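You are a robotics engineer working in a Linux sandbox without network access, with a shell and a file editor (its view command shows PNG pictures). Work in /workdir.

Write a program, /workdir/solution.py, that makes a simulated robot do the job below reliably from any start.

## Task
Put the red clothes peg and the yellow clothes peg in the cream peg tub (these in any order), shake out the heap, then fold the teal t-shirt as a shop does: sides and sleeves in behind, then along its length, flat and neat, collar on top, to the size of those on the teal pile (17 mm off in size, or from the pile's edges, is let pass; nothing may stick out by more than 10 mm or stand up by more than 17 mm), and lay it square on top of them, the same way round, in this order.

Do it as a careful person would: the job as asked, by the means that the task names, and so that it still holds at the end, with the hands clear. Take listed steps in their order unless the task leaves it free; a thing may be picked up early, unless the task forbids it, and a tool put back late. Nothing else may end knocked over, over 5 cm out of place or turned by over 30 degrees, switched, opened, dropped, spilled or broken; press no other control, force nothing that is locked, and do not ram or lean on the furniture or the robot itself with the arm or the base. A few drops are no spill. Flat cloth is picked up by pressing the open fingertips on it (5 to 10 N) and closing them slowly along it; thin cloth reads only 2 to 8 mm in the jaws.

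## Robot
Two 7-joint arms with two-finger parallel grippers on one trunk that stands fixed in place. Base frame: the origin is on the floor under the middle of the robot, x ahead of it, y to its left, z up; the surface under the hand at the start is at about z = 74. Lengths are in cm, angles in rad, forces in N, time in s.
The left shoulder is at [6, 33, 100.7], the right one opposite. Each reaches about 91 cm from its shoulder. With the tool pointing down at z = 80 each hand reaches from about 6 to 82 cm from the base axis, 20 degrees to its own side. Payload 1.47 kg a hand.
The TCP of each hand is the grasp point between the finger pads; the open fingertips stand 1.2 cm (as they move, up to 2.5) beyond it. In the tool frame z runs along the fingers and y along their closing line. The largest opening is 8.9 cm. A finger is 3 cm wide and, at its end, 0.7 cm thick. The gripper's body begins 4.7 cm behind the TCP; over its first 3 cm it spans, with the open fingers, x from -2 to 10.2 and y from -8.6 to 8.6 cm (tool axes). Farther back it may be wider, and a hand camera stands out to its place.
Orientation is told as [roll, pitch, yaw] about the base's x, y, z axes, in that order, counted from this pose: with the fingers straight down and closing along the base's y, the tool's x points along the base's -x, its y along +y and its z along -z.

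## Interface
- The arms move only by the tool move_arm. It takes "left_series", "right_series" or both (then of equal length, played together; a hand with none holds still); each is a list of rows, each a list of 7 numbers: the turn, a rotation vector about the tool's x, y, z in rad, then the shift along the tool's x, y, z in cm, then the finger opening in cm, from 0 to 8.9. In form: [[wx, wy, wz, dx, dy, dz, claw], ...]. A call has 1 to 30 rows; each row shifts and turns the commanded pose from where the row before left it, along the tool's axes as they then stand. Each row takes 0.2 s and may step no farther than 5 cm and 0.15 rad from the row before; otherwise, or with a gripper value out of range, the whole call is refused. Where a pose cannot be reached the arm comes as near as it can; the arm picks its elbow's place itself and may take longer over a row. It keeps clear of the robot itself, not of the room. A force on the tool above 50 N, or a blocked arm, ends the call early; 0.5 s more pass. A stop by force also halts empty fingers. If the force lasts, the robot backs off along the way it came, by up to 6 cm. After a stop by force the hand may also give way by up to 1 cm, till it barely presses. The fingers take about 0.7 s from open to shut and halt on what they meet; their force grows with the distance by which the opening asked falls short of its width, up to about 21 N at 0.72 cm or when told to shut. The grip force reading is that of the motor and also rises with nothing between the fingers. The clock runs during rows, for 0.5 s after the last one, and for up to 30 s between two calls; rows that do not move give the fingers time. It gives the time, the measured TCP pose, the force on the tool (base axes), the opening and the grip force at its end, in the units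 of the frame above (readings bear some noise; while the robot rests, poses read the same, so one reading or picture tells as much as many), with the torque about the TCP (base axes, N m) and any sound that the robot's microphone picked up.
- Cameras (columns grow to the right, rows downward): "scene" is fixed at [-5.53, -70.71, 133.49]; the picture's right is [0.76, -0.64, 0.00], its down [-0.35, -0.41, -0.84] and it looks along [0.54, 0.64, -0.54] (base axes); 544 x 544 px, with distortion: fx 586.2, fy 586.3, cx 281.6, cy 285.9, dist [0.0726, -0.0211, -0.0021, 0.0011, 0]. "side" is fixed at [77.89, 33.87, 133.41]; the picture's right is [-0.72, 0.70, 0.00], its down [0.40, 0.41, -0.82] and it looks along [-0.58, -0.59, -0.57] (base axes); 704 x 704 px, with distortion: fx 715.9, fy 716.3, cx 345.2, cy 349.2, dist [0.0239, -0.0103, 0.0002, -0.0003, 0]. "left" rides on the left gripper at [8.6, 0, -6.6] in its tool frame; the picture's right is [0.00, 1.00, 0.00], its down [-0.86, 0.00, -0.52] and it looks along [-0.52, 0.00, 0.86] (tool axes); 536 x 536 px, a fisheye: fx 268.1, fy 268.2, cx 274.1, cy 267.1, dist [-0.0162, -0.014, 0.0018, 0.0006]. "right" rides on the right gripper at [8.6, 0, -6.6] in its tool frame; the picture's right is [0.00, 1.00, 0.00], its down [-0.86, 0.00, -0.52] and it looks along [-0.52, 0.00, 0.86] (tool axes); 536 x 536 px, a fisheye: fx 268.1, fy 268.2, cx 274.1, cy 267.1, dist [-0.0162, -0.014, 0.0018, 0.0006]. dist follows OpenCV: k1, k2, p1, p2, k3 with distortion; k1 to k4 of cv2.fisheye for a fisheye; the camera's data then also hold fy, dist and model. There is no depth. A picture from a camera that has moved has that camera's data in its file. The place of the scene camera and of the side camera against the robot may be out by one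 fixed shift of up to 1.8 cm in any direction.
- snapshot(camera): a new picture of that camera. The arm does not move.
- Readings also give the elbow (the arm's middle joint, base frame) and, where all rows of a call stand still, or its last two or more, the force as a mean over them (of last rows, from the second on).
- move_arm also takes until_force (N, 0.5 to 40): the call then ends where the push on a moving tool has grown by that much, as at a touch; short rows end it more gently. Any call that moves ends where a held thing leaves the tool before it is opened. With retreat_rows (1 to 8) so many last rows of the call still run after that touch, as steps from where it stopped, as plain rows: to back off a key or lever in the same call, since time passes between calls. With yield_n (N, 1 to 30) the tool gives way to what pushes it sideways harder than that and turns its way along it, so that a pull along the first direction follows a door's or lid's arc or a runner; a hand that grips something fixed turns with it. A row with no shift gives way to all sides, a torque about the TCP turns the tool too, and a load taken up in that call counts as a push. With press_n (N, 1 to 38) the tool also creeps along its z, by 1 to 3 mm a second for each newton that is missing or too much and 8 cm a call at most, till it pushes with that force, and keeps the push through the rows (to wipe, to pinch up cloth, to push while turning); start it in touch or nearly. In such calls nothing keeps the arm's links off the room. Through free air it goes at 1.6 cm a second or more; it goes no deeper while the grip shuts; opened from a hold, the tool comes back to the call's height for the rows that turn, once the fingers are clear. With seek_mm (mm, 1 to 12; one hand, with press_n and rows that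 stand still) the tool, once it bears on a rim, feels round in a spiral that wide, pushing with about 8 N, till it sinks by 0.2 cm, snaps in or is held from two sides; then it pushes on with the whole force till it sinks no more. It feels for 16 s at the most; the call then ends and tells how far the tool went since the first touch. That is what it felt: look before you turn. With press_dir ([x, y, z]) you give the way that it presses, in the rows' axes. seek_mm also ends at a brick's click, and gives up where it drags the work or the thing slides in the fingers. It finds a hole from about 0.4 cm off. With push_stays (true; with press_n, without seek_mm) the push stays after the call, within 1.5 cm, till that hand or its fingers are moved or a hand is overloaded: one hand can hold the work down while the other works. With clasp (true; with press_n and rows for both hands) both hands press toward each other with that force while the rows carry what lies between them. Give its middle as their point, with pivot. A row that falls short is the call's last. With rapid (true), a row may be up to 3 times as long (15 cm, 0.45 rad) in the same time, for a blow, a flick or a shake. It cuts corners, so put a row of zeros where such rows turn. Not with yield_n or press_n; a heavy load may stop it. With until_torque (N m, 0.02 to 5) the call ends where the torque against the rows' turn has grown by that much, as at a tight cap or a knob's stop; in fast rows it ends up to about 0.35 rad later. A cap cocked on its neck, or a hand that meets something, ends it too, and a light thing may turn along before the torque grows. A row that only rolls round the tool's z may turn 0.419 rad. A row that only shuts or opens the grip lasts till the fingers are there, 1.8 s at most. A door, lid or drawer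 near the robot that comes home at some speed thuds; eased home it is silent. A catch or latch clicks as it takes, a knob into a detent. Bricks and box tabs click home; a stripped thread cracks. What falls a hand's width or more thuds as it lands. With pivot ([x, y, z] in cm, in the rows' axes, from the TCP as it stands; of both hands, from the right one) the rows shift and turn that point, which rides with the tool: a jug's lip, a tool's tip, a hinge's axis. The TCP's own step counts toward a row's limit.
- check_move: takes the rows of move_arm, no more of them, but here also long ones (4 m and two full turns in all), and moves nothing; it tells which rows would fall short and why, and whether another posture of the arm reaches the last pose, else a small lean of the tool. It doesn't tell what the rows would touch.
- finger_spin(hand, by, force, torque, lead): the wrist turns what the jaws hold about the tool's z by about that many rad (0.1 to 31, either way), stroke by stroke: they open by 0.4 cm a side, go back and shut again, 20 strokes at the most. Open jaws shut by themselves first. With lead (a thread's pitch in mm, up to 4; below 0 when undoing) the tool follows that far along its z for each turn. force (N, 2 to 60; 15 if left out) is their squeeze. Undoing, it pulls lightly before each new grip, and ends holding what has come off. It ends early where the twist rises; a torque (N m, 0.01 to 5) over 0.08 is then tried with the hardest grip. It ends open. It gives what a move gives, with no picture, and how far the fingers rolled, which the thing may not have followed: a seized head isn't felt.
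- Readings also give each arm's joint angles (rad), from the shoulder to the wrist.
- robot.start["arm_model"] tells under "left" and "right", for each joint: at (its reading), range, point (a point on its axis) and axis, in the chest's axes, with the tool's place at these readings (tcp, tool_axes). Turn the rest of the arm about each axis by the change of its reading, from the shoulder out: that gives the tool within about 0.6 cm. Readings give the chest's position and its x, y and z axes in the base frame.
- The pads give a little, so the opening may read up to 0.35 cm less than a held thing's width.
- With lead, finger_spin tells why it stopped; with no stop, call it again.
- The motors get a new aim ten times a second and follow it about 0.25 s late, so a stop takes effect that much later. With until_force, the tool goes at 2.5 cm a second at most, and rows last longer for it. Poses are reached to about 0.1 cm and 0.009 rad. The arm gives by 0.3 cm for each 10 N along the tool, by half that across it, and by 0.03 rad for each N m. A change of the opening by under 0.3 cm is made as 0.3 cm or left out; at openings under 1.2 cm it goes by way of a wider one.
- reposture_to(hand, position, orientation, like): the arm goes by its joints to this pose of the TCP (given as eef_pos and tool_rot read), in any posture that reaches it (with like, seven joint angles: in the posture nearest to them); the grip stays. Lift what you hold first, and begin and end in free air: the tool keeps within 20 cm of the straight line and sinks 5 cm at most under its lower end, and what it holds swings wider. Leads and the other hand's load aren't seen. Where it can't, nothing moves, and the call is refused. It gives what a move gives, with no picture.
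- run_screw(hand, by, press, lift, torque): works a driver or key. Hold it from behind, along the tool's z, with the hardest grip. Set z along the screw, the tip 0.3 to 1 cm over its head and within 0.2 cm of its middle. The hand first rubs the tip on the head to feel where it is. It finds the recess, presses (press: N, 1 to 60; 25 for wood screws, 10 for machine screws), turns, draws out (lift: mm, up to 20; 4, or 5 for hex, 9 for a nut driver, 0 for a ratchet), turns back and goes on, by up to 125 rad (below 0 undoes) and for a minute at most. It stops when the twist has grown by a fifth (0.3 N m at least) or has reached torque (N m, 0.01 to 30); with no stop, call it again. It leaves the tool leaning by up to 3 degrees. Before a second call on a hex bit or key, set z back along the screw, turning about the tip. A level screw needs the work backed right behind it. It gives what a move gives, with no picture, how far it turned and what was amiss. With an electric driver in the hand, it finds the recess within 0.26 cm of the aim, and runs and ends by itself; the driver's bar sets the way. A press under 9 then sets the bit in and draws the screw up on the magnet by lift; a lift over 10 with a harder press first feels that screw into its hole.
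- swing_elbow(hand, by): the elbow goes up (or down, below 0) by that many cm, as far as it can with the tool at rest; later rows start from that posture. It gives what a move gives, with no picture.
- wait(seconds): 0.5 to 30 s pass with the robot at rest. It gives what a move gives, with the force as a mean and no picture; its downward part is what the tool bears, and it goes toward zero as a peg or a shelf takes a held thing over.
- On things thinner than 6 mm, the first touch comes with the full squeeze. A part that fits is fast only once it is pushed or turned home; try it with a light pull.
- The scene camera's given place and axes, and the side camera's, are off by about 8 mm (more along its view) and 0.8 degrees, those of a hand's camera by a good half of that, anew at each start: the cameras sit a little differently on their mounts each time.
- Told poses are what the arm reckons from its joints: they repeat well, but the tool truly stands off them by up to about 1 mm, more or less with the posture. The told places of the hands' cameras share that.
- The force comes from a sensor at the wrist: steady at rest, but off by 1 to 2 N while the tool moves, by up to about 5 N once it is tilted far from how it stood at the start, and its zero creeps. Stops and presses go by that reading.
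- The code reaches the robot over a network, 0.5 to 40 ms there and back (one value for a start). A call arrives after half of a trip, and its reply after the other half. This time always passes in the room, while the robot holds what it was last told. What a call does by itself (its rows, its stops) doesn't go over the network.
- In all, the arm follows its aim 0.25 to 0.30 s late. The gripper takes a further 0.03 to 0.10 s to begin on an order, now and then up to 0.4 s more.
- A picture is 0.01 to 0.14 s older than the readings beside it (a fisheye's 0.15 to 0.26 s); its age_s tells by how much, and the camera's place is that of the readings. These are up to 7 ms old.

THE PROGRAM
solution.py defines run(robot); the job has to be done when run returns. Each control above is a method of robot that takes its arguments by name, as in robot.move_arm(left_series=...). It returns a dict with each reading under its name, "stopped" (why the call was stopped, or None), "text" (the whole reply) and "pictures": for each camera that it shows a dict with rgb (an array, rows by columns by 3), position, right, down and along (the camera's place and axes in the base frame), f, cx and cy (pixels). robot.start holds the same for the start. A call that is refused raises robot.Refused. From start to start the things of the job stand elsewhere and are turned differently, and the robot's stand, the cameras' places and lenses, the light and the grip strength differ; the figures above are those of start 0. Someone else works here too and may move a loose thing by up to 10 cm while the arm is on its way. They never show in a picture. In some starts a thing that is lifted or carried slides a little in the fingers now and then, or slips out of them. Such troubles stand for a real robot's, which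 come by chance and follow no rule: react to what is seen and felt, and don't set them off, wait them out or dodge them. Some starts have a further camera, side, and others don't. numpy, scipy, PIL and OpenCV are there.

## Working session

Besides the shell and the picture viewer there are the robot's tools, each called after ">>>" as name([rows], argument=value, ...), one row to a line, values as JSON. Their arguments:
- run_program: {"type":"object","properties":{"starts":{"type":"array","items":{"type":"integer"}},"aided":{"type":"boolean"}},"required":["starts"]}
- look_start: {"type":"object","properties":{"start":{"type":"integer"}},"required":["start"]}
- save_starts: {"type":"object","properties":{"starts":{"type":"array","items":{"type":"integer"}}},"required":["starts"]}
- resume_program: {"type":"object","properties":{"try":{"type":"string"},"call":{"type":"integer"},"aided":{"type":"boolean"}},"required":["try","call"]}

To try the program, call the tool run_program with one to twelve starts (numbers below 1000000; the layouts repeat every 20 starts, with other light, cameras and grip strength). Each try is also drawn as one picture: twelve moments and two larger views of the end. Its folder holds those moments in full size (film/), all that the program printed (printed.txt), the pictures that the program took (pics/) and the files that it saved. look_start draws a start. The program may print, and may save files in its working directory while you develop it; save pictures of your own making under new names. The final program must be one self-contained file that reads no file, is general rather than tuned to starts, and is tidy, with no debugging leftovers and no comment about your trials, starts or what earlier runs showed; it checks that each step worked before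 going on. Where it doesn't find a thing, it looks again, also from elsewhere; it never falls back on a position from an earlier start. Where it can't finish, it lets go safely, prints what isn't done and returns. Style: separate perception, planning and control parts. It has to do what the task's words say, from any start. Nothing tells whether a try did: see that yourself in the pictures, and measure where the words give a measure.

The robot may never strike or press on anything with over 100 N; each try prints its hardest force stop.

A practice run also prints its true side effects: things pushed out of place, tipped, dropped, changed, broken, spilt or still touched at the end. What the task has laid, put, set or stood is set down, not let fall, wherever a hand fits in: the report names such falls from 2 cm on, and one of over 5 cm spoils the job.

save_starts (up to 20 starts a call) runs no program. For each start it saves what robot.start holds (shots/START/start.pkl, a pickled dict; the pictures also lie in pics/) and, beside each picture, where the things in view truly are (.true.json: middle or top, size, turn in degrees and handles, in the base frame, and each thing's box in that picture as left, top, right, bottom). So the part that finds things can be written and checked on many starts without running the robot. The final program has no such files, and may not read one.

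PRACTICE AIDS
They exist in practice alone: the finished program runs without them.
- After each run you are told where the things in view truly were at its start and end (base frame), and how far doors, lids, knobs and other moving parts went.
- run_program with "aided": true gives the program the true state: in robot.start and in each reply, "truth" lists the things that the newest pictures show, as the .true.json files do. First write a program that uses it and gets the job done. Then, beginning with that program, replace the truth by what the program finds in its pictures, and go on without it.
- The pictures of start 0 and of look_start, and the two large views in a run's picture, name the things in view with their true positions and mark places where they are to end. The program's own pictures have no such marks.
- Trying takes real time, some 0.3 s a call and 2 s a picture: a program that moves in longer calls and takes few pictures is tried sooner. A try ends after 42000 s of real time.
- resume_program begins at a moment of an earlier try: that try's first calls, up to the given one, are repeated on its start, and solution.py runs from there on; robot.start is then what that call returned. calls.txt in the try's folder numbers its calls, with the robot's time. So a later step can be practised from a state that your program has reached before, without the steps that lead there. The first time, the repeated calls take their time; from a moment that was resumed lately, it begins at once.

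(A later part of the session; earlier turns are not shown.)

```bash
cd /workdir && cat src/p2_things.py src/p3_shirt.py src/p4_paths.py
```

```text
# ---------------------------------------------------------------------------
# Perception: pegs, tub, board and pile
# ---------------------------------------------------------------------------

WORK_X, WORK_Y = (20, 80), (-82, 10)
Pile = namedtuple("Pile", "place length width")


def box_around(points):
    """Smallest rectangle round the points: its frame (first axis along the long side), length and width."""
    corners = cv2.boxPoints(cv2.minAreaRect(points.astype(np.float32))).astype(float)
    short, long = sorted((corners[1] - corners[0], corners[2] - corners[1]), key=np.linalg.norm)
    return Place(corners.mean(0), heading(long)), np.linalg.norm(long), np.linalg.norm(short)


def cloth_patches(view, least_area=40):
    """Teal patches with the print on them filled in."""
    teal = view.coloured("teal")
    yellow = view.coloured("yellow", 0.1)
    cloth = teal | (yellow & view.grown(view.grown(teal, 2.2), -2.2))
    patches = []
    for patch in view.patches(view.grown(view.grown(cloth, 0.3), -0.3), least_area):
        for hole in view.patches(~patch, 0)[1:]:
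            if view.area(hole) < 3 or yellow[hole].mean() > 0.3:
                patch = patch | hole
        patches.append(patch)
    return patches


def find_peg(picture, colour, floor=BOARD_TOP):
    """The peg's frame, first axis along it; None if it is not in view."""
    view = TopView(picture, floor + 0.6 * PEG_HEIGHT, WORK_X, WORK_Y, 0.1)
    mask = view.coloured(colour)
    for patch in cloth_patches(view):
        mask &= ~patch
    for patch in view.patches(view.grown(view.grown(mask, 0.6), -0.6), 3.0):
        points = view.points[patch]
        _, length, width = box_around(points)
        if abs(length - PEG_LENGTH) < 1.8 and width < 3.6:
            frame = Place(points.mean(0), heading(np.linalg.svd(points - points.mean(0), full_matrices=False)[2][0]))
            along = frame.local(points)[:, 0]
            return Place(frame.world([(along.min() + along.max()) / 2, 0]), frame.angle)
    return None


def find_tub(picture):
    """The tub's frame, from the bright line of its square rim; None if it is not in view."""
    view = TopView(picture, BOARD_TOP + TUB_HEIGHT, WORK_X, WORK_Y)
    pale = view.rgb.min(-1)
    ridge = cv2.morphologyEx(pale, cv2.MORPH_TOPHAT, cv2.getStructuringElement(cv2.MORPH_ELLIPSE, (9, 9)))
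    ridge = cv2.GaussianBlur(np.minimum(ridge, 0.15) * (pale > 0.6) * view.seen, (0, 0), 1.0)
    half, steps = TUB_SIDE / 2 - 0.15, np.linspace(-3.4, 3.4, 18)
    sides = np.array([Place(np.zeros(2), k * PI / 2).world([(half, s) for s in steps]) for k in range(4)])

    def support(place):
        return np.sqrt(view.sample(ridge, place.world(sides)).mean(1)).mean()

    guesses = []
    for angle in np.arange(0, PI / 2, 0.07):
        score = 0
        for side in Place(np.zeros(2), angle).world(sides):
            kernel = np.zeros((91, 91), np.float32)
            kernel[tuple(np.round(side / view.cell + 45).astype(int).T)] = 1 / len(side)
            score = score + np.sqrt(np.maximum(cv2.filter2D(ridge, -1, kernel), 0))
        guesses.append(Place(view.points[np.unravel_index(score.argmax(), score.shape)], angle))
    place = refined(max(guesses, key=support), lambda place: -support(place), 0.3, 0.04)
    return place if support(place) > 0.17 else None


def peg_in_tub(picture, tub, colour):
    view = TopView(picture, BOARD_TOP + TUB_FLOOR + 0.6 * PEG_HEIGHT, WORK_X, WORK_Y)
    inside = np.abs(tub.local(view.points)).max(-1) < TUB_SIDE / 2 - 0.8
    return view.area(view.coloured(colour, 0.1) & inside) > 1.0


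def find_board(picture):
    """The board's frame, first axis along its short side and away from the robot; None if it is not in view."""
    view = TopView(picture, BOARD_TOP, WORK_X, WORK_Y)
    wood = view.grown(view.grown(view.coloured("wood"), -0.3), 0.3)
    bare = (view.rgb.min(-1) > 0.86 * view.rgb.max(-1)) & view.seen
    field = cv2.GaussianBlur(wood.astype(np.float32) - bare, (0, 0), 2)
    rim = Edge([BOARD_CORNERS[k % 4] for k in range(5)], margin=0.5)
    place = rim.search(view, field, np.arange(-PI / 2, PI / 2, 0.04))
    return place if rim.match(view, field, place) > 0.3 else None


def find_pile(picture, board):
    """The pile on the board, its frame pointing to the collar (the print is nearer the other end); None if not seen."""
    view = TopView(picture, PILE_TOP - 1.2, WORK_X, (-85, 40))
    for patch in cloth_patches(view, 250):
        place, length, width = box_around(view.points[patch])
        if distance(place.origin, board.origin) < 16 and length < 30:
            on_print = view.points[patch & view.coloured("yellow")]
            if len(on_print) and place.local(on_print.mean(0))[0] > 0:
                place = Place(place.origin, wrapped(place.angle + PI))
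            return Pile(place, length, width)
    return None


def find_basin(picture):
    """Points along the rim of the pink washing tub; none if it is not in view."""
    view = TopView(picture, TABLE + BASIN_HEIGHT, (20, 90), (-10, 60), 0.3)
    patches = view.patches(view.coloured("pink"), 30)
    return view.outline(patches[0]) if patches else np.empty((0, 2))


# ---------------------------------------------------------------------------
# Perception: the shirt
# ---------------------------------------------------------------------------

# The flat shirt's outline in its own frame, which starts at the hem's middle and points to the collar.
HALF_WIDTH, SHIRT_LENGTH = 15.9, 43.5
PRINT_AT = (27.0, 0.0)
OUTLINE_PLAY = 1.5
TOP = Edge([(40.3, -12.5), (43.5, -5.3), (42.3, -2.7), (42, 0), (42.3, 2.7), (43.5, 5.3), (40.3, 12.5)],
           [(21, HALF_WIDTH), (11, HALF_WIDTH)], [(11, -HALF_WIDTH), (21, -HALF_WIDTH)], margin=OUTLINE_PLAY)
Lying = namedtuple("Lying", "place hem flat face_up")


def frame_of_hem(ends):
    return Place(ends.mean(0), heading(ends[1] - ends[0]) + PI / 2)


class Silhouette:
    """The loose shirt's outline on the table, as far as several pictures agree on it."""

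    def __init__(self, pictures, board):
        views = [TopView(picture, TABLE + 0.4, (12, 84), (-42, 42)) for picture in pictures]
        self.view = view = views[0]
        yellow = [each.coloured("yellow") for each in views]
        cloth = [each.coloured("teal") | each.coloured("yellow", 0.1) for each in views]
        agreed = np.any(cloth, 0) & np.all([mask | ~each.seen for mask, each in zip(cloth, views)], 0)
        on_board = board.local(view.points)
        off_board = (np.abs(on_board) > BOARD_HALF + 0.5).any(-1) & (on_board[..., 1] > 0)
        patches = view.patches(view.grown(view.grown(agreed & off_board, 0.45), -0.45), 40)
        if not patches:
            raise Mishap("the shirt is not in view")
        mask = ~view.patches(~patches[0], 0)[0]
        self.outline = view.outline(mask)
        self.points = view.points[mask]
        self.printed = view.points[mask & np.any(yellow, 0)]
        self.field = np.clip(view.depth(mask) / OUTLINE_PLAY, -1, 1)

    def corners(self, arm=26):
        """Indices of the outline's sharp outward turns, judged over `arm` points to each side."""
        ahead = np.roll(self.outline, -arm, 0) - self.outline
        directions = np.arctan2(ahead[:, 1], ahead[:, 0])
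        turns = wrapped(directions - np.roll(directions, arm))
        return np.flatnonzero((turns > 0.7) & (turns == maximum_filter1d(turns, arm, mode="wrap")))

    def hem(self, arm=50):
        """The hem's ends: square corners a shirt's width apart on a straight edge. None if there are none."""
        found = []
        for i, j in itertools.permutations(self.corners(), 2):
            ends, last = self.outline[[i, j]], (j - i) % len(self.outline)
            local = Place(ends[0], heading(ends[1] - ends[0])).local(np.roll(self.outline, -i, 0))
            length, bow = local[last, 0], np.abs(local[:last, 1]).max()
            if 26 < length < 34.5 and bow < 3.2 and self.print_fits(frame_of_hem(ends)):
                slants = [abs(heading(side) - PI / 2) for side in (local[-arm], local[(last + arm) % len(local)] - local[last])]
                if max(slants) < 0.7:
                    found.append((abs(length - 2 * HALF_WIDTH) / 4 + bow / 2 + sum(slants), ends))
        return min(found, key=lambda item: item[0])[1] if found else None

    def print_area(self, chosen=slice(None)):
        return len(self.printed[chosen]) * self.view.cell ** 2

    def print_fits(self, shirt):
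        return self.print_area() < 10 or distance(shirt.local(self.printed.mean(0)), PRINT_AT) < 11

    def lying(self):
        """How the shirt lies; None while its hem is not free."""
        hem = self.hem()
        if hem is None:
            return None
        by_hem = frame_of_hem(hem)
        by_top = TOP.settle(self.view, self.field, by_hem)
        if TOP.match(self.view, self.field, by_top) > 0.78 and distance(by_hem.origin, by_top.origin) < 2.5:
            place = Place(by_hem.origin, heading(by_top.world([SHIRT_LENGTH, 0]) - by_hem.origin))
            return Lying(place, hem, True, self.print_area() > 10)
        return Lying(by_hem, hem, False, self.fish_faces_left(by_hem))

    def fish_faces_left(self, shirt):
        """True of a shirt on its back, also with its top turned over: the printed fish's body is left of the axis."""
        across = shirt.local(self.printed)[:, 1]
        if self.print_area() > 20:
            across -= (across.min() + across.max()) / 2
        return self.print_area(np.abs(across - 2.6) < 1.5) > self.print_area(np.abs(across + 2.6) < 1.5)

    def extent(self, frame, axis, low, high):
        """Least and greatest reach along one axis of a frame, typical of the band from `low` to `high` on the other."""
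        local = frame.local(self.points)
        bands = [local[np.abs(local[:, 1 - axis] - at) < 0.3, axis] for at in np.linspace(low, high, 7)]
        reaches = [(band.min(), band.max()) for band in bands if len(band)]
        if len(reaches) < 4:
            raise Mishap("the shirt does not lie where it should")
        return np.median(reaches, axis=0)

    def outward(self, tip):
        """The way in which a corner of the outline points."""
        near = self.points[np.linalg.norm(self.points - tip, axis=1) < 4.5]
        return unit(tip - near.mean(0))


# ---------------------------------------------------------------------------
# Planning: poses and paths
# ---------------------------------------------------------------------------

ROW_TIME = 0.2
FINGER_LENGTH, WRIST_TO_TIPS = 2.45, 27.1
WIDE, WIDE_SHORTER = 8.9, 1.25
CAMERA_ON_TOOL = np.array([8.6, 0.0, -6.6])
POINTING_DOWN = np.diag([-1.0, 1.0, -1.0])
SHOULDER = {LEFT: np.array([6.0, 33.0, 100.7]), RIGHT: np.array([6.0, -33.0, 100.7])}
UPRIGHT = np.zeros(2)


class Pose(namedtuple("Pose", "x y z yaw lean_x lean_y opening")):
    """A hand: the place of its fingertips, its turn about the vertical, the way and angle that its fingers lean."""

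    @staticmethod
    def of(at, z, yaw, lean=UPRIGHT, opening=0.0):
        return Pose(*at, z, yaw, *lean, opening)

    @staticmethod
    def of_tool(tcp, axes, near_yaw, opening):
        lean = unit(axes[:2, 2]) * np.arccos(np.clip(-axes[2, 2], -1, 1))
        turn = Rotation.from_rotvec([-lean[1], lean[0], 0]).as_matrix() @ axes @ POINTING_DOWN
        tips = tcp + FINGER_LENGTH * axes[:, 2]
        return Pose.of(tips[:2], tips[2], near_yaw + wrapped(heading(turn[:, 0]) - near_yaw), lean, opening)

    @staticmethod
    def of_camera(camera, yaw, lean=UPRIGHT):
        axes = Pose.of((0, 0), 0, yaw, lean).axes
        return Pose.of_tool(camera - axes @ CAMERA_ON_TOOL, axes, yaw, WIDE)

    @property
    def at(self):
        return np.array([self.x, self.y])

    @property
    def lean(self):
        return np.array([self.lean_x, self.lean_y])

    @property
    def axes(self):
        turn = Rotation.from_rotvec([self.lean_y, -self.lean_x, 0]) * Rotation.from_rotvec([0, 0, self.yaw])
        return turn.as_matrix() @ POINTING_DOWN

    @property
    def tcp(self):
        return np.array(self[:3]) - FINGER_LENGTH * self.axes[:, 2]

    def but(self, at=None, lean=None, **changes):
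        if at is not None:
            changes.update(x=at[0], y=at[1])
        if lean is not None:
            changes.update(lean_x=lean[0], lean_y=lean[1])
        return self._replace(**changes)

    def moved(self, by=(0, 0), up=0.0):
        return self.but(at=self.at + by, z=self.z + up)

    def by_finger(self, side):
        """The pose that has its finger on that side where this one has the middle between the fingers."""
        closing = self.axes[:, 1]
        shift = -closing * np.sign(closing[:2] @ side) * self.opening / 2
        return self.moved(shift[:2], shift[2])


def azimuth(hand, at):
    return heading(np.subtract(at[:2], SHOULDER[hand][:2]))


def yaw_for(hand, at, camera):
    """The yaw within the wrist's range that puts the hand's camera on the given side."""
    return azimuth(hand, at) + (heading(camera) + PI - azimuth(hand, at)) % (2 * PI)


def yaw_margin(hand, at, yaw):
    return PI - 0.1 - abs(yaw - azimuth(hand, at) - PI)


def within_reach(hand, pose):
    """The pose, leaning just enough more for the wrist to be neither too far from the shoulder nor too near."""
    away = towards(azimuth(hand, pose.at))
    for extra in sorted(0.05 * np.arange(-14, 21), key=abs):
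        leaning = pose.but(lean=pose.lean + extra * away)
        fingers = leaning.axes[:, 2]
        wrist = np.array(pose[:3]) - WRIST_TO_TIPS * fingers - SHOULDER[hand]
        stretch = np.hypot(wrist @ fingers, np.linalg.norm(np.cross(wrist, fingers)) - 7.6)
        if stretch <= 63.5 and np.linalg.norm(wrist) >= 22.5:
            return leaning
    return pose


def eased(routes, speed):
    """Evenly timed poses along the hands' routes, in step with each other, with a soft start and stop."""
    routes = {hand: np.array(route) for hand, route in routes.items()}
    legs = np.array([np.diff(route, axis=0) for route in routes.values()])
    shifts = np.linalg.norm(legs[..., :3], axis=-1) / (speed * ROW_TIME)
    turns = (np.abs(legs[..., 3]) + np.linalg.norm(legs[..., 4:6], axis=-1)) / 0.21
    marks = np.r_[0, np.cumsum(np.maximum(shifts, turns).max(0) + 1e-6)]
    times = np.linspace(0, 1, max(3, int(np.ceil(marks[-1]))) + 1)[1:]
    done = marks[-1] * (times - 0.85 * np.sin(2 * PI * times) / (2 * PI))
    return {hand: [Pose(*row) for row in np.transpose([np.interp(done, marks, column) for column in route.T])]
            for hand, route in routes.items()}


def straight(start, end, rows):
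    return [Pose(*row) for row in np.linspace(start, end, rows + 1)[1:]]


def in_short_steps(paths, most_shift, most_turn):
    """The hands' paths with poses put in wherever a step is too long for one row."""
    steps = np.array([np.diff(path, axis=0) for path in paths.values()])
    turns = np.abs(steps[..., 3]) + np.linalg.norm(steps[..., 4:6], axis=-1)
    shifts = np.linalg.norm(steps[..., :3], axis=-1) + FINGER_LENGTH * turns
    parts = np.maximum(shifts / most_shift, turns / most_turn).max(0).astype(int) + 1
    return {hand: [pose for a, b, rows in zip(path, path[1:], parts) for pose in straight(a, b, rows)]
            for hand, path in paths.items()}


def rows_along(poses):
    """The rows of move_arm that lead from the first pose through the others."""
    return [[*map(float, Rotation.from_matrix(a.axes.T @ b.axes).as_rotvec()), *map(float, a.axes.T @ (b.tcp - a.tcp)),
             float(np.clip(b.opening, 0, WIDE))] for a, b in zip(poses, poses[1:])]


def closing_path(start, sweep):
    """Shuts the fingers slowly; with a sweep, the hand follows so that the finger on that side stays put."""
    openings = [start.opening] * 2 + list(np.linspace(start.opening, 1.4, 4)[1:]) + [0.0] * 2
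    creep = 0.01 * towards(start.yaw)
    return [start.but(opening=opening).moved(sweep * (start.opening - max(opening, 0.4)) / 2 + creep * row)
            for row, opening in enumerate(openings)]


def fold_path(hand, start, fold, rows):
    """An arch from the hand's place to its mirror image beyond the crease, the wrist going ahead of the fingers."""
    way, off = unit(fold.landing - fold.pinch.at), start.at - fold.pinch.at
    radius = distance(fold.landing, fold.pinch.at) / 2 - off @ way
    arch = [start.but(at=start.at + way * radius * (1 - np.cos(PI * t)), lean=-way * fold.lean * min(3 * t, 1),
                      z=start.z + (TABLE + fold.height - start.z) * t + 0.9 * radius * np.sin(PI * t))
            for t in np.r_[np.linspace(0, 1, rows + 1)[1:-1], 0.985, 1]]
    return [within_reach(hand, pose) for pose in arch]


def stroke_path(hand, start, way, height, length, opening=2.5):
    """Lets go of an edge and draws the rear finger over it, which smooths out the crimp of the pinch."""
    rise = opening * np.sin(np.linalg.norm(start.lean))
    z = TABLE + height
    steps = [(0, start.z + rise, 1), (0.02, start.z + rise, 1), (0.3 * length, z + 0.8 * rise, 0.8),
             (0.65 * length, z + 0.6 * rise, 0.6), (length, z + 0.4 * rise, 0.4), (length + 1, z + 4, 0.2), (length + 1, z + 8, 0)]
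    path = [start.but(z=start.z + rise / 2, opening=opening / 2 + 0.1)]
    path += [start.but(at=start.at + way * s, z=level, lean=start.lean * share, opening=opening) for s, level, share in steps]
    return [within_reach(hand, pose).by_finger(-way) for pose in path]
```

```bash
cd /workdir && cat src/p5_plans.py src/p6_control.py
```

```text
# ---------------------------------------------------------------------------
# Planning: where to pinch the shirt, and how to hold it
# ---------------------------------------------------------------------------

# The fingers meet `at`; the outer one comes in along `sweep` (zero: both close in); the camera is best on side `camera`.
Pinch = namedtuple("Pinch", "at sweep camera opening floor", defaults=(3.2, TABLE))
Fold = namedtuple("Fold", "pinch landing height lean")

HEM_AT = 68.0
HEM_STRETCH = 0.0
CREASE = 9.3
SECOND_SLEEVE_HEIGHT = 1.7
HEM_SHORT = 0.2
PACKET_GRIP = 6.4


class Workspace:
    """The free table between the board and the washing tub; the shirt is laid along the first axis of `lane`."""

    def __init__(self, board, basin):
        self.board = board
        self.basin = cv2.convexHull(basin.astype(np.float32)) if len(basin) else None
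        rightmost = board.world(BOARD_CORNERS)[:, 1].max() + 25.5
        for slant in np.arange(0, -0.3, -0.01):
            self.lane = Place(np.array([25.0, max(-2.0 + 12 * slant, rightmost)]) - 25.0 * towards(slant), slant)
            corner, side = (self.from_basin(self.lane.world([along, HALF_WIDTH])) for along in (HEM_AT - 2.2, 48))
            if corner > 6.3 and side > 2.0:
                break

    def from_basin(self, point):
        return np.inf if self.basin is None else -cv2.pointPolygonTest(self.basin, tuple(map(float, point)), True)

    def can_pinch(self, point):
        off_board = (np.abs(self.board.local(point)) - BOARD_HALF).max() > 2.5
        return 24.5 < point[0] < 72 and point[1] < 38 and off_board and self.from_basin(point) > 3.0

    def pinch_poses(self, pinches, turns=dict.fromkeys(HANDS, 0.0)):
        """The open hands just above the cloth, their cameras clear and their wrists free to go on by `turns`."""
        sides = (1, -1) if distance(pinches[LEFT].at, pinches[RIGHT].at) > 18 else (1,)

        def merit(hand, at, camera):
            yaw = yaw_for(hand, at, camera)
            later = yaw_margin(hand, self.lane.world([30, 0]), yaw + turns[hand])
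            clear = min(self.from_basin(at + camera * out) for out in (4, 7, 10)) > 1.0
            return min(yaw_margin(hand, at, yaw), later, 0.15), clear

        poses = {}
        for hand, pinch in pinches.items():
            camera = max((side * pinch.camera for side in sides), key=lambda camera: merit(hand, pinch.at, camera))
            poses[hand] = Pose.of(pinch.at - pinch.sweep * pinch.opening / 2, pinch.floor + 0.55,
                                  yaw_for(hand, pinch.at, camera), opening=pinch.opening)
        return poses

    def plan_hold(self, pinches, lane):
        """Pinch poses for a two-handed hold that is to stand across a lane, and that hold."""
        line = pinches[LEFT].at - pinches[RIGHT].at
        turns = {hand: wrapped(heading(SIDE[hand] * line) - heading(pinch.camera)) - line_turn(pinches) + lane.angle
                 for hand, pinch in pinches.items()}
        starts = self.pinch_poses(pinches, turns)
        return starts, Hold(lane, float(np.linalg.norm(line)), {hand: starts[hand].yaw + turns[hand] for hand in HANDS})


def line_turn(points):
    """How far the line from the right hand's point to the left hand's is turned from lying straight across."""
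    return wrapped(heading(points[LEFT].at - points[RIGHT].at) - PI / 2)


class Hold(namedtuple("Hold", "lane span yaws")):
    """Two hands on the cloth, side by side across a lane: how far apart they are, and their yaws."""

    def pose(self, hand, along, z):
        return Pose.of(self.lane.world([along, SIDE[hand] * self.span / 2]), z, self.yaws[hand])

    def route(self, *points):
        return {hand: [within_reach(hand, self.pose(hand, *point)) for point in points] for hand in HANDS}

    def lift_route(self, starts, along, z):
        """From the pinches up to a point of the lane, turning about the middle between the hands."""
        middle = (np.mean([pose.at for pose in starts.values()], 0) + self.lane.world([along, 0])) / 2
        back = (line_turn(starts) - self.lane.angle) / 2
        halfway = Hold(Place(middle, self.lane.angle + back), self.span, {hand: yaw + back for hand, yaw in self.yaws.items()})
        return {hand: [starts[hand].moved(up=5), halfway.pose(hand, 0, (TABLE + z) / 2), self.pose(hand, along, z)]
                for hand in HANDS}


def side_by_side(first, second):
    """Two pinches, the one farther left for the left hand."""
    return dict(zip(HANDS, sorted((first, second), key=lambda pinch: -pinch.at[1])))


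def end_pinches(seen, workspace, other_pair):
    """Pinches on the two farthest tips of crumpled cloth; with `other_pair`, on its third corner and the tip nearer to that."""
    outline = np.array([point for point in seen.outline[::3] if workspace.can_pinch(point)])
    if len(outline) < 10:
        raise Unfinished("the shirt lies out of reach")
    apart = np.linalg.norm(outline[:, None] - outline, axis=-1)
    tips = outline[list(np.unravel_index(apart.argmax(), apart.shape))]
    if other_pair:
        corner = outline[np.abs((outline - tips[0]) @ left_of(unit(tips[1] - tips[0]))).argmax()]
        pairs = [pair for pair in ((corner, tips[0]), (corner, tips[1])) if distance(*pair) > 18]
        tips = min(pairs, key=lambda pair: distance(*pair), default=tips)
    return side_by_side(*[Pinch(tip - 1.2 * seen.outward(tip), np.zeros(2), seen.outward(tip)) for tip in tips])


def hem_pinches(hem, face_up):
    """Pinches on the hem's corners, shared out so that the shirt comes down on its face when laid away from the robot."""
    shirt = frame_of_hem(hem)
    pinches = [Pinch(corner + 2.05 * shirt.along - 1.2 * side * shirt.across, shirt.along, side * shirt.across, 3.4)
               for side, corner in zip((1, -1), hem)]
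    return dict(zip(HANDS if face_up else HANDS[::-1], pinches))


def changed_over(pinches):
    return {LEFT: pinches[RIGHT], RIGHT: pinches[LEFT]}


def hands_would_cross(pinches):
    def stretch(shared_out):
        return max(distance(pinch.at, SHOULDER[hand][:2]) for hand, pinch in shared_out.items())

    return abs(line_turn(pinches)) > 1.85 or stretch(pinches) > max(67, stretch(changed_over(pinches)))


def ready_to_fold(lying, lane):
    if lying is None or lying.face_up or not lying.flat or distance(*lying.hem) < 28.5:
        return False
    return distance(lying.place.origin, lane.world([HEM_AT, 0])) < 3.5 and abs(wrapped(lying.place.angle - lane.angle - PI)) < 0.15


def side_fold(seen, shirt, side):
    """Folds for the hem's corner and the sleeve that turn one side in; the side left of the shirt's axis comes second."""
    inward, second = -side * shirt.across, side > 0
    outline = shirt.local(seen.outline)
    sleeve = outline[(outline[:, 0] > 28) & (outline[:, 0] < 37)]
    tip = sleeve[np.argmax(side * sleeve[:, 1])]
    corner_across = seen.extent(shirt, 1, 2, 4)[int(second)] - side * 1.7
    corner = (seen.extent(shirt, 0, corner_across - 0.8, corner_across + 0.8)[0] + 1.7, corner_across)
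    far, near = (RIGHT, LEFT) if second else (LEFT, RIGHT)
    grips = {far: (corner, CREASE - 0.3, 1.1, 0.2),
             near: (tip - (0, side * 2.2), CREASE, SECOND_SLEEVE_HEIGHT if second else 1.2, 0.6)}
    folds = {}
    for hand, (point, line, height, lean) in grips.items():
        pinch = Pinch(shirt.world(point), inward, -shirt.along, 3.0)
        folds[hand] = Fold(pinch, pinch.at + inward * (2 * (side * point[1] - line) - 0.6), height, lean)
    return folds


def length_fold(seen, shirt):
    """Folds for both hands that bring the narrowed shirt's hem over to its collar."""
    hem_middle, chest_middle = seen.extent(shirt, 1, 3, 10).mean(), seen.extent(shirt, 1, 24, 36).mean()
    collar = np.mean([seen.extent(shirt, 0, across - 0.6, across + 0.6)[1] for across in (-5.3, 5.3)])
    places = {hand: hem_middle - SIDE[hand] * PACKET_GRIP for hand in HANDS}
    hems = {hand: seen.extent(shirt, 0, across - 1, across + 1)[0] for hand, across in places.items()}
    crease = (collar - HEM_SHORT + np.mean(list(hems.values()))) / 2
    folds = {}
    for hand, across in places.items():
        along = hems[hand] + 2.0
        pinch = Pinch(shirt.world([along, across]), shirt.along, -SIDE[hand] * shirt.across)
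        folds[hand] = Fold(pinch, shirt.world([2 * crease - along, across - hem_middle + chest_middle]), 2.4, 0.4)
    return folds


def packet_frame(seen, shirt):
    """The folded shirt's frame: from the middle of its crease toward its collar."""
    crease, collar = seen.extent(shirt, 0, -6, 6)
    near, far = ([along, seen.extent(shirt, 1, along - 2, along + 2).mean()] for along in (crease + 4, collar - 7))
    return Place(shirt.world([crease, near[1]]), shirt.angle + heading(np.subtract(far, near)))


def packet_pinches(packet):
    return {hand: Pinch(packet.world([2.8, -SIDE[hand] * PACKET_GRIP]), packet.along, -SIDE[hand] * packet.across,
                        5.0, TABLE + 0.4) for hand in HANDS}


# The way of the fingertips over the pile: along it from its middle, above its top, lean forward, left hand's lean to the right.
STACKING = ((13.3, 23, 0.5, 0.55), (13.3, 18.8, 0.55, 0.55), (3.3, 12.7, 0.5, 0.45), (-6.2, 4, 0.45, 0.25), (-9.2, 1.4, 0.4, 0.15))
LEAVING = ((-9.2, 1.5, 0.4, 2.5), (-9.2, 1.7, 0.4, 5), (-9.2, 1.8, 0.4, 5), (-9.2, 4, 0.35, 5), (-8.7, 8, 0.25, 5), (-7.7, 12, 0.15, 5))


def over_pile(hand, hold, along, above, forward, sideways):
    lean = hold.lane.along * forward - SIDE[hand] * hold.lane.across * (sideways if hand == LEFT else 0.1)
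    return within_reach(hand, hold.pose(hand, along, PILE_TOP + above).but(lean=lean))


def stacking_route(hold):
    """Sets the hanging packet's collar on the pile's far edge and lays the rest down toward the robot."""
    return {hand: [over_pile(hand, hold, *step) for step in STACKING] for hand in HANDS}


def leaving_path(hold):
    """Opens with the upper fingers at rest, so that the lower ones slip out from under the crease, and rises."""
    return {hand: [over_pile(hand, hold, along, above, forward, 0.15).but(opening=opening).by_finger(hold.lane.along)
                   for along, above, forward, opening in LEAVING] for hand in HANDS}


def board_shift(board, pile, packet):
    """The shift of the board that brings the pile within reach of both hands; a steeper slant would turn the board."""
    wanted = (np.array([46.0, -41.0]) - pile.origin) @ np.array([board.along, board.across]).T
    room = board.local(packet.points)[:, 1].min() - BOARD_HALF[1] - 1.5
    across = max(min(wanted[1], room), 0.0)
    return board.along * np.clip(wanted[0], -0.2 * across, 0.2 * across) + board.across * across


def push_route(board, shift):
    """The right hand's way down beside the board, along with it on two spread fingers, and up again."""
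    way = board.across * np.sign(shift @ board.across)
    contact = board.origin - way * (BOARD_HALF[1] + 1.3)
    touching = Pose.of(contact, TABLE + 0.25 - WIDE_SHORTER, yaw_for(RIGHT, contact, -way), opening=WIDE)
    end = touching.moved(shift)
    return ([touching.moved(-2.2 * way, 16), touching.moved(-2.2 * way)], [touching, end],
            [end.moved(-way), end.moved(-2 * way, 16)])


# ---------------------------------------------------------------------------
# Control
# ---------------------------------------------------------------------------

MOST_ROWS = 30
BRISK, STEADY, GENTLE = 34.0, 19.0, 11.0
PINCH_TRIES = 3
ELBOW_OUT = 0.5


class Arms:
    """Moves the hands, and keeps the poses that they were last told."""

    def __init__(self, robot):
        self.robot, self.reading = robot, robot.start
        self.aim = {}
        for hand in HANDS:
            roll = SIDE[hand] * self.reading[hand + "_joint angles"][6]
            self.aim[hand] = self.measured(hand, azimuth(hand, self.reading[hand + "_eef_pos"]) + PI + roll, self.gap(hand))

    def measured(self, hand, near_yaw, opening):
        axes = Rotation.from_euler("xyz", self.reading[hand + "_tool_rot"]).as_matrix() @ POINTING_DOWN
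        return Pose.of_tool(np.array(self.reading[hand + "_eef_pos"], float), axes, near_yaw, opening)

    def gap(self, hand):
        return self.reading[hand + "_finger_gap"]

    def holding(self):
        return [hand for hand in HANDS if self.aim[hand].opening == 0 and self.gap(hand) > 0.08]

    def play(self, paths, **options):
        """Plays one pose a row; tells whether the hands got to the end."""
        scale = 3 if options.get("rapid") else 1
        paths = in_short_steps({hand: [self.aim[hand], *path] for hand, path in paths.items()}, 4.9 * scale, 0.145 * scale)
        for first in range(0, len(next(iter(paths.values()))), MOST_ROWS):
            parts = {hand: [self.aim[hand], *path[first:first + MOST_ROWS]] for hand, path in paths.items()}
            self.reading = self.robot.move_arm(**{hand + "_series": rows_along(part) for hand, part in parts.items()}, **options)
            if not all([self._note_end(hand, part, "press_n" in options) for hand, part in parts.items()]):
                return False
        return True

    def _note_end(self, hand, path, pressed):
        end = path[-1]
        now = self.measured(hand, end.yaw, end.opening)
        off = np.abs(np.subtract(now, end))
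        if self.reading["stopped"] or off[:2 if pressed else 3].max() > 1.2 or off[3:6].max() > 0.08:
            nearest = min(path, key=lambda pose: distance(pose[:3], now[:3]))
            self.aim[hand] = self.measured(hand, nearest.yaw, end.opening)
            return False
        if pressed:
            end = end.but(z=now.z - 0.3)
        elif distance(path[-2][:3], end[:3]) < 1.6:
            end = end.but(at=now.at, z=now.z)
        self.aim[hand] = end
        return True

    def glide(self, goals, speed=BRISK):
        """Goes smoothly to a pose, or through a list of poses, for each hand named."""
        routes = {hand: [goal] if isinstance(goal, Pose) else goal for hand, goal in goals.items()}
        routes = {hand: [self.aim[hand]] + [within_reach(hand, pose) for pose in route] for hand, route in routes.items()}
        return self.play(eased(routes, speed), rapid=True)

    def reach(self, goals, speed=BRISK):
        if not self.glide(goals, speed):
            raise Mishap("a hand did not get to its place")

    def check_grip(self, hands, arrived=True):
        if not arrived or set(hands) - set(self.holding()):
            raise Mishap("the grip was lost or the way was blocked")

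    def carry(self, goals, speed=STEADY):
        self.check_grip(goals, self.glide(goals, speed))

    def settle_elbow(self, hand):
        """Sets the elbow a little outward again; left to itself it drifts toward the trunk or a joint's end."""
        aim = self.aim[hand]
        toward = azimuth(hand, aim.at)
        if abs(self.reading[hand + "_joint angles"][2] - ELBOW_OUT) > 0.2:
            like = [-SIDE[hand] * toward - ELBOW_OUT, 0.4, ELBOW_OUT, 1.6, 0, 1.3, SIDE[hand] * (aim.yaw - toward - PI)]
            with suppress(self.robot.Refused):
                self.reading = self.robot.reposture_to(hand=hand, position=self.reading[hand + "_eef_pos"],
                                                       orientation=self.reading[hand + "_tool_rot"], like=list(map(float, like)))
                self.aim[hand] = self.measured(hand, aim.yaw, aim.opening)

    def lower_to_touch(self, hand, z, force):
        start = self.aim[hand]
        self.play({hand: straight(start, start.but(z=z), int((start.z - z) / 0.35) + 1)}, until_force=force)

    def set_opening(self, hands, opening):
        self.play({hand: [self.aim[hand].but(opening=opening)] for hand in hands})

    def pinch(self, starts, pinches):
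        """Presses the open fingertips on the cloth and shuts them along it; a hand that gets nothing tries farther in."""
        routes = {hand: [pose.moved(7 * pinches[hand].sweep, 8), pose.moved(up=3), pose] for hand, pose in starts.items()}
        for tries in range(1, PINCH_TRIES + 1):
            self.reach(routes)
            self.play({hand: closing_path(self.aim[hand], pinches[hand].sweep) for hand in routes}, press_n=6)
            again = {hand: pose.moved(tries * (0.9 * pinches[hand].sweep - 0.5 * pinches[hand].camera))
                     for hand, pose in starts.items() if hand not in self.holding()}
            if not again:
                return
            routes = {hand: [starts[hand].moved(up=3), pose.moved(up=3), pose] for hand, pose in again.items()}
        raise Mishap("the cloth could not be pinched")

    def stroke(self, way, heights, length):
        self.play({hand: stroke_path(hand, self.aim[hand], way, height, length) for hand, height in heights.items()}, rapid=True)

    def let_go(self, hands=HANDS):
        """Opens where the hands are and rises clear."""
        opened = {hand: self.aim[hand].but(opening=max(self.aim[hand].opening, 3.5)) for hand in hands}
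        self.play({hand: [pose.moved(up=up) for up in (0.02, 0.04, 1, 4, 8)] for hand, pose in opened.items()})


class Cameras:
    """The hands' cameras, with their mount errors taken out once these are known."""

    def __init__(self, robot, arms):
        self.robot, self.arms = robot, arms
        self.mounts = {hand: np.zeros(6) for hand in HANDS}

    def picture(self, hand):
        return Picture(self.robot.snapshot(camera=hand)["pictures"][hand], self.mounts[hand], self.arms.gap(hand))

    def calibrate(self, hand, shots):
        self.mounts[hand] = calibrate_mount(shots)
```

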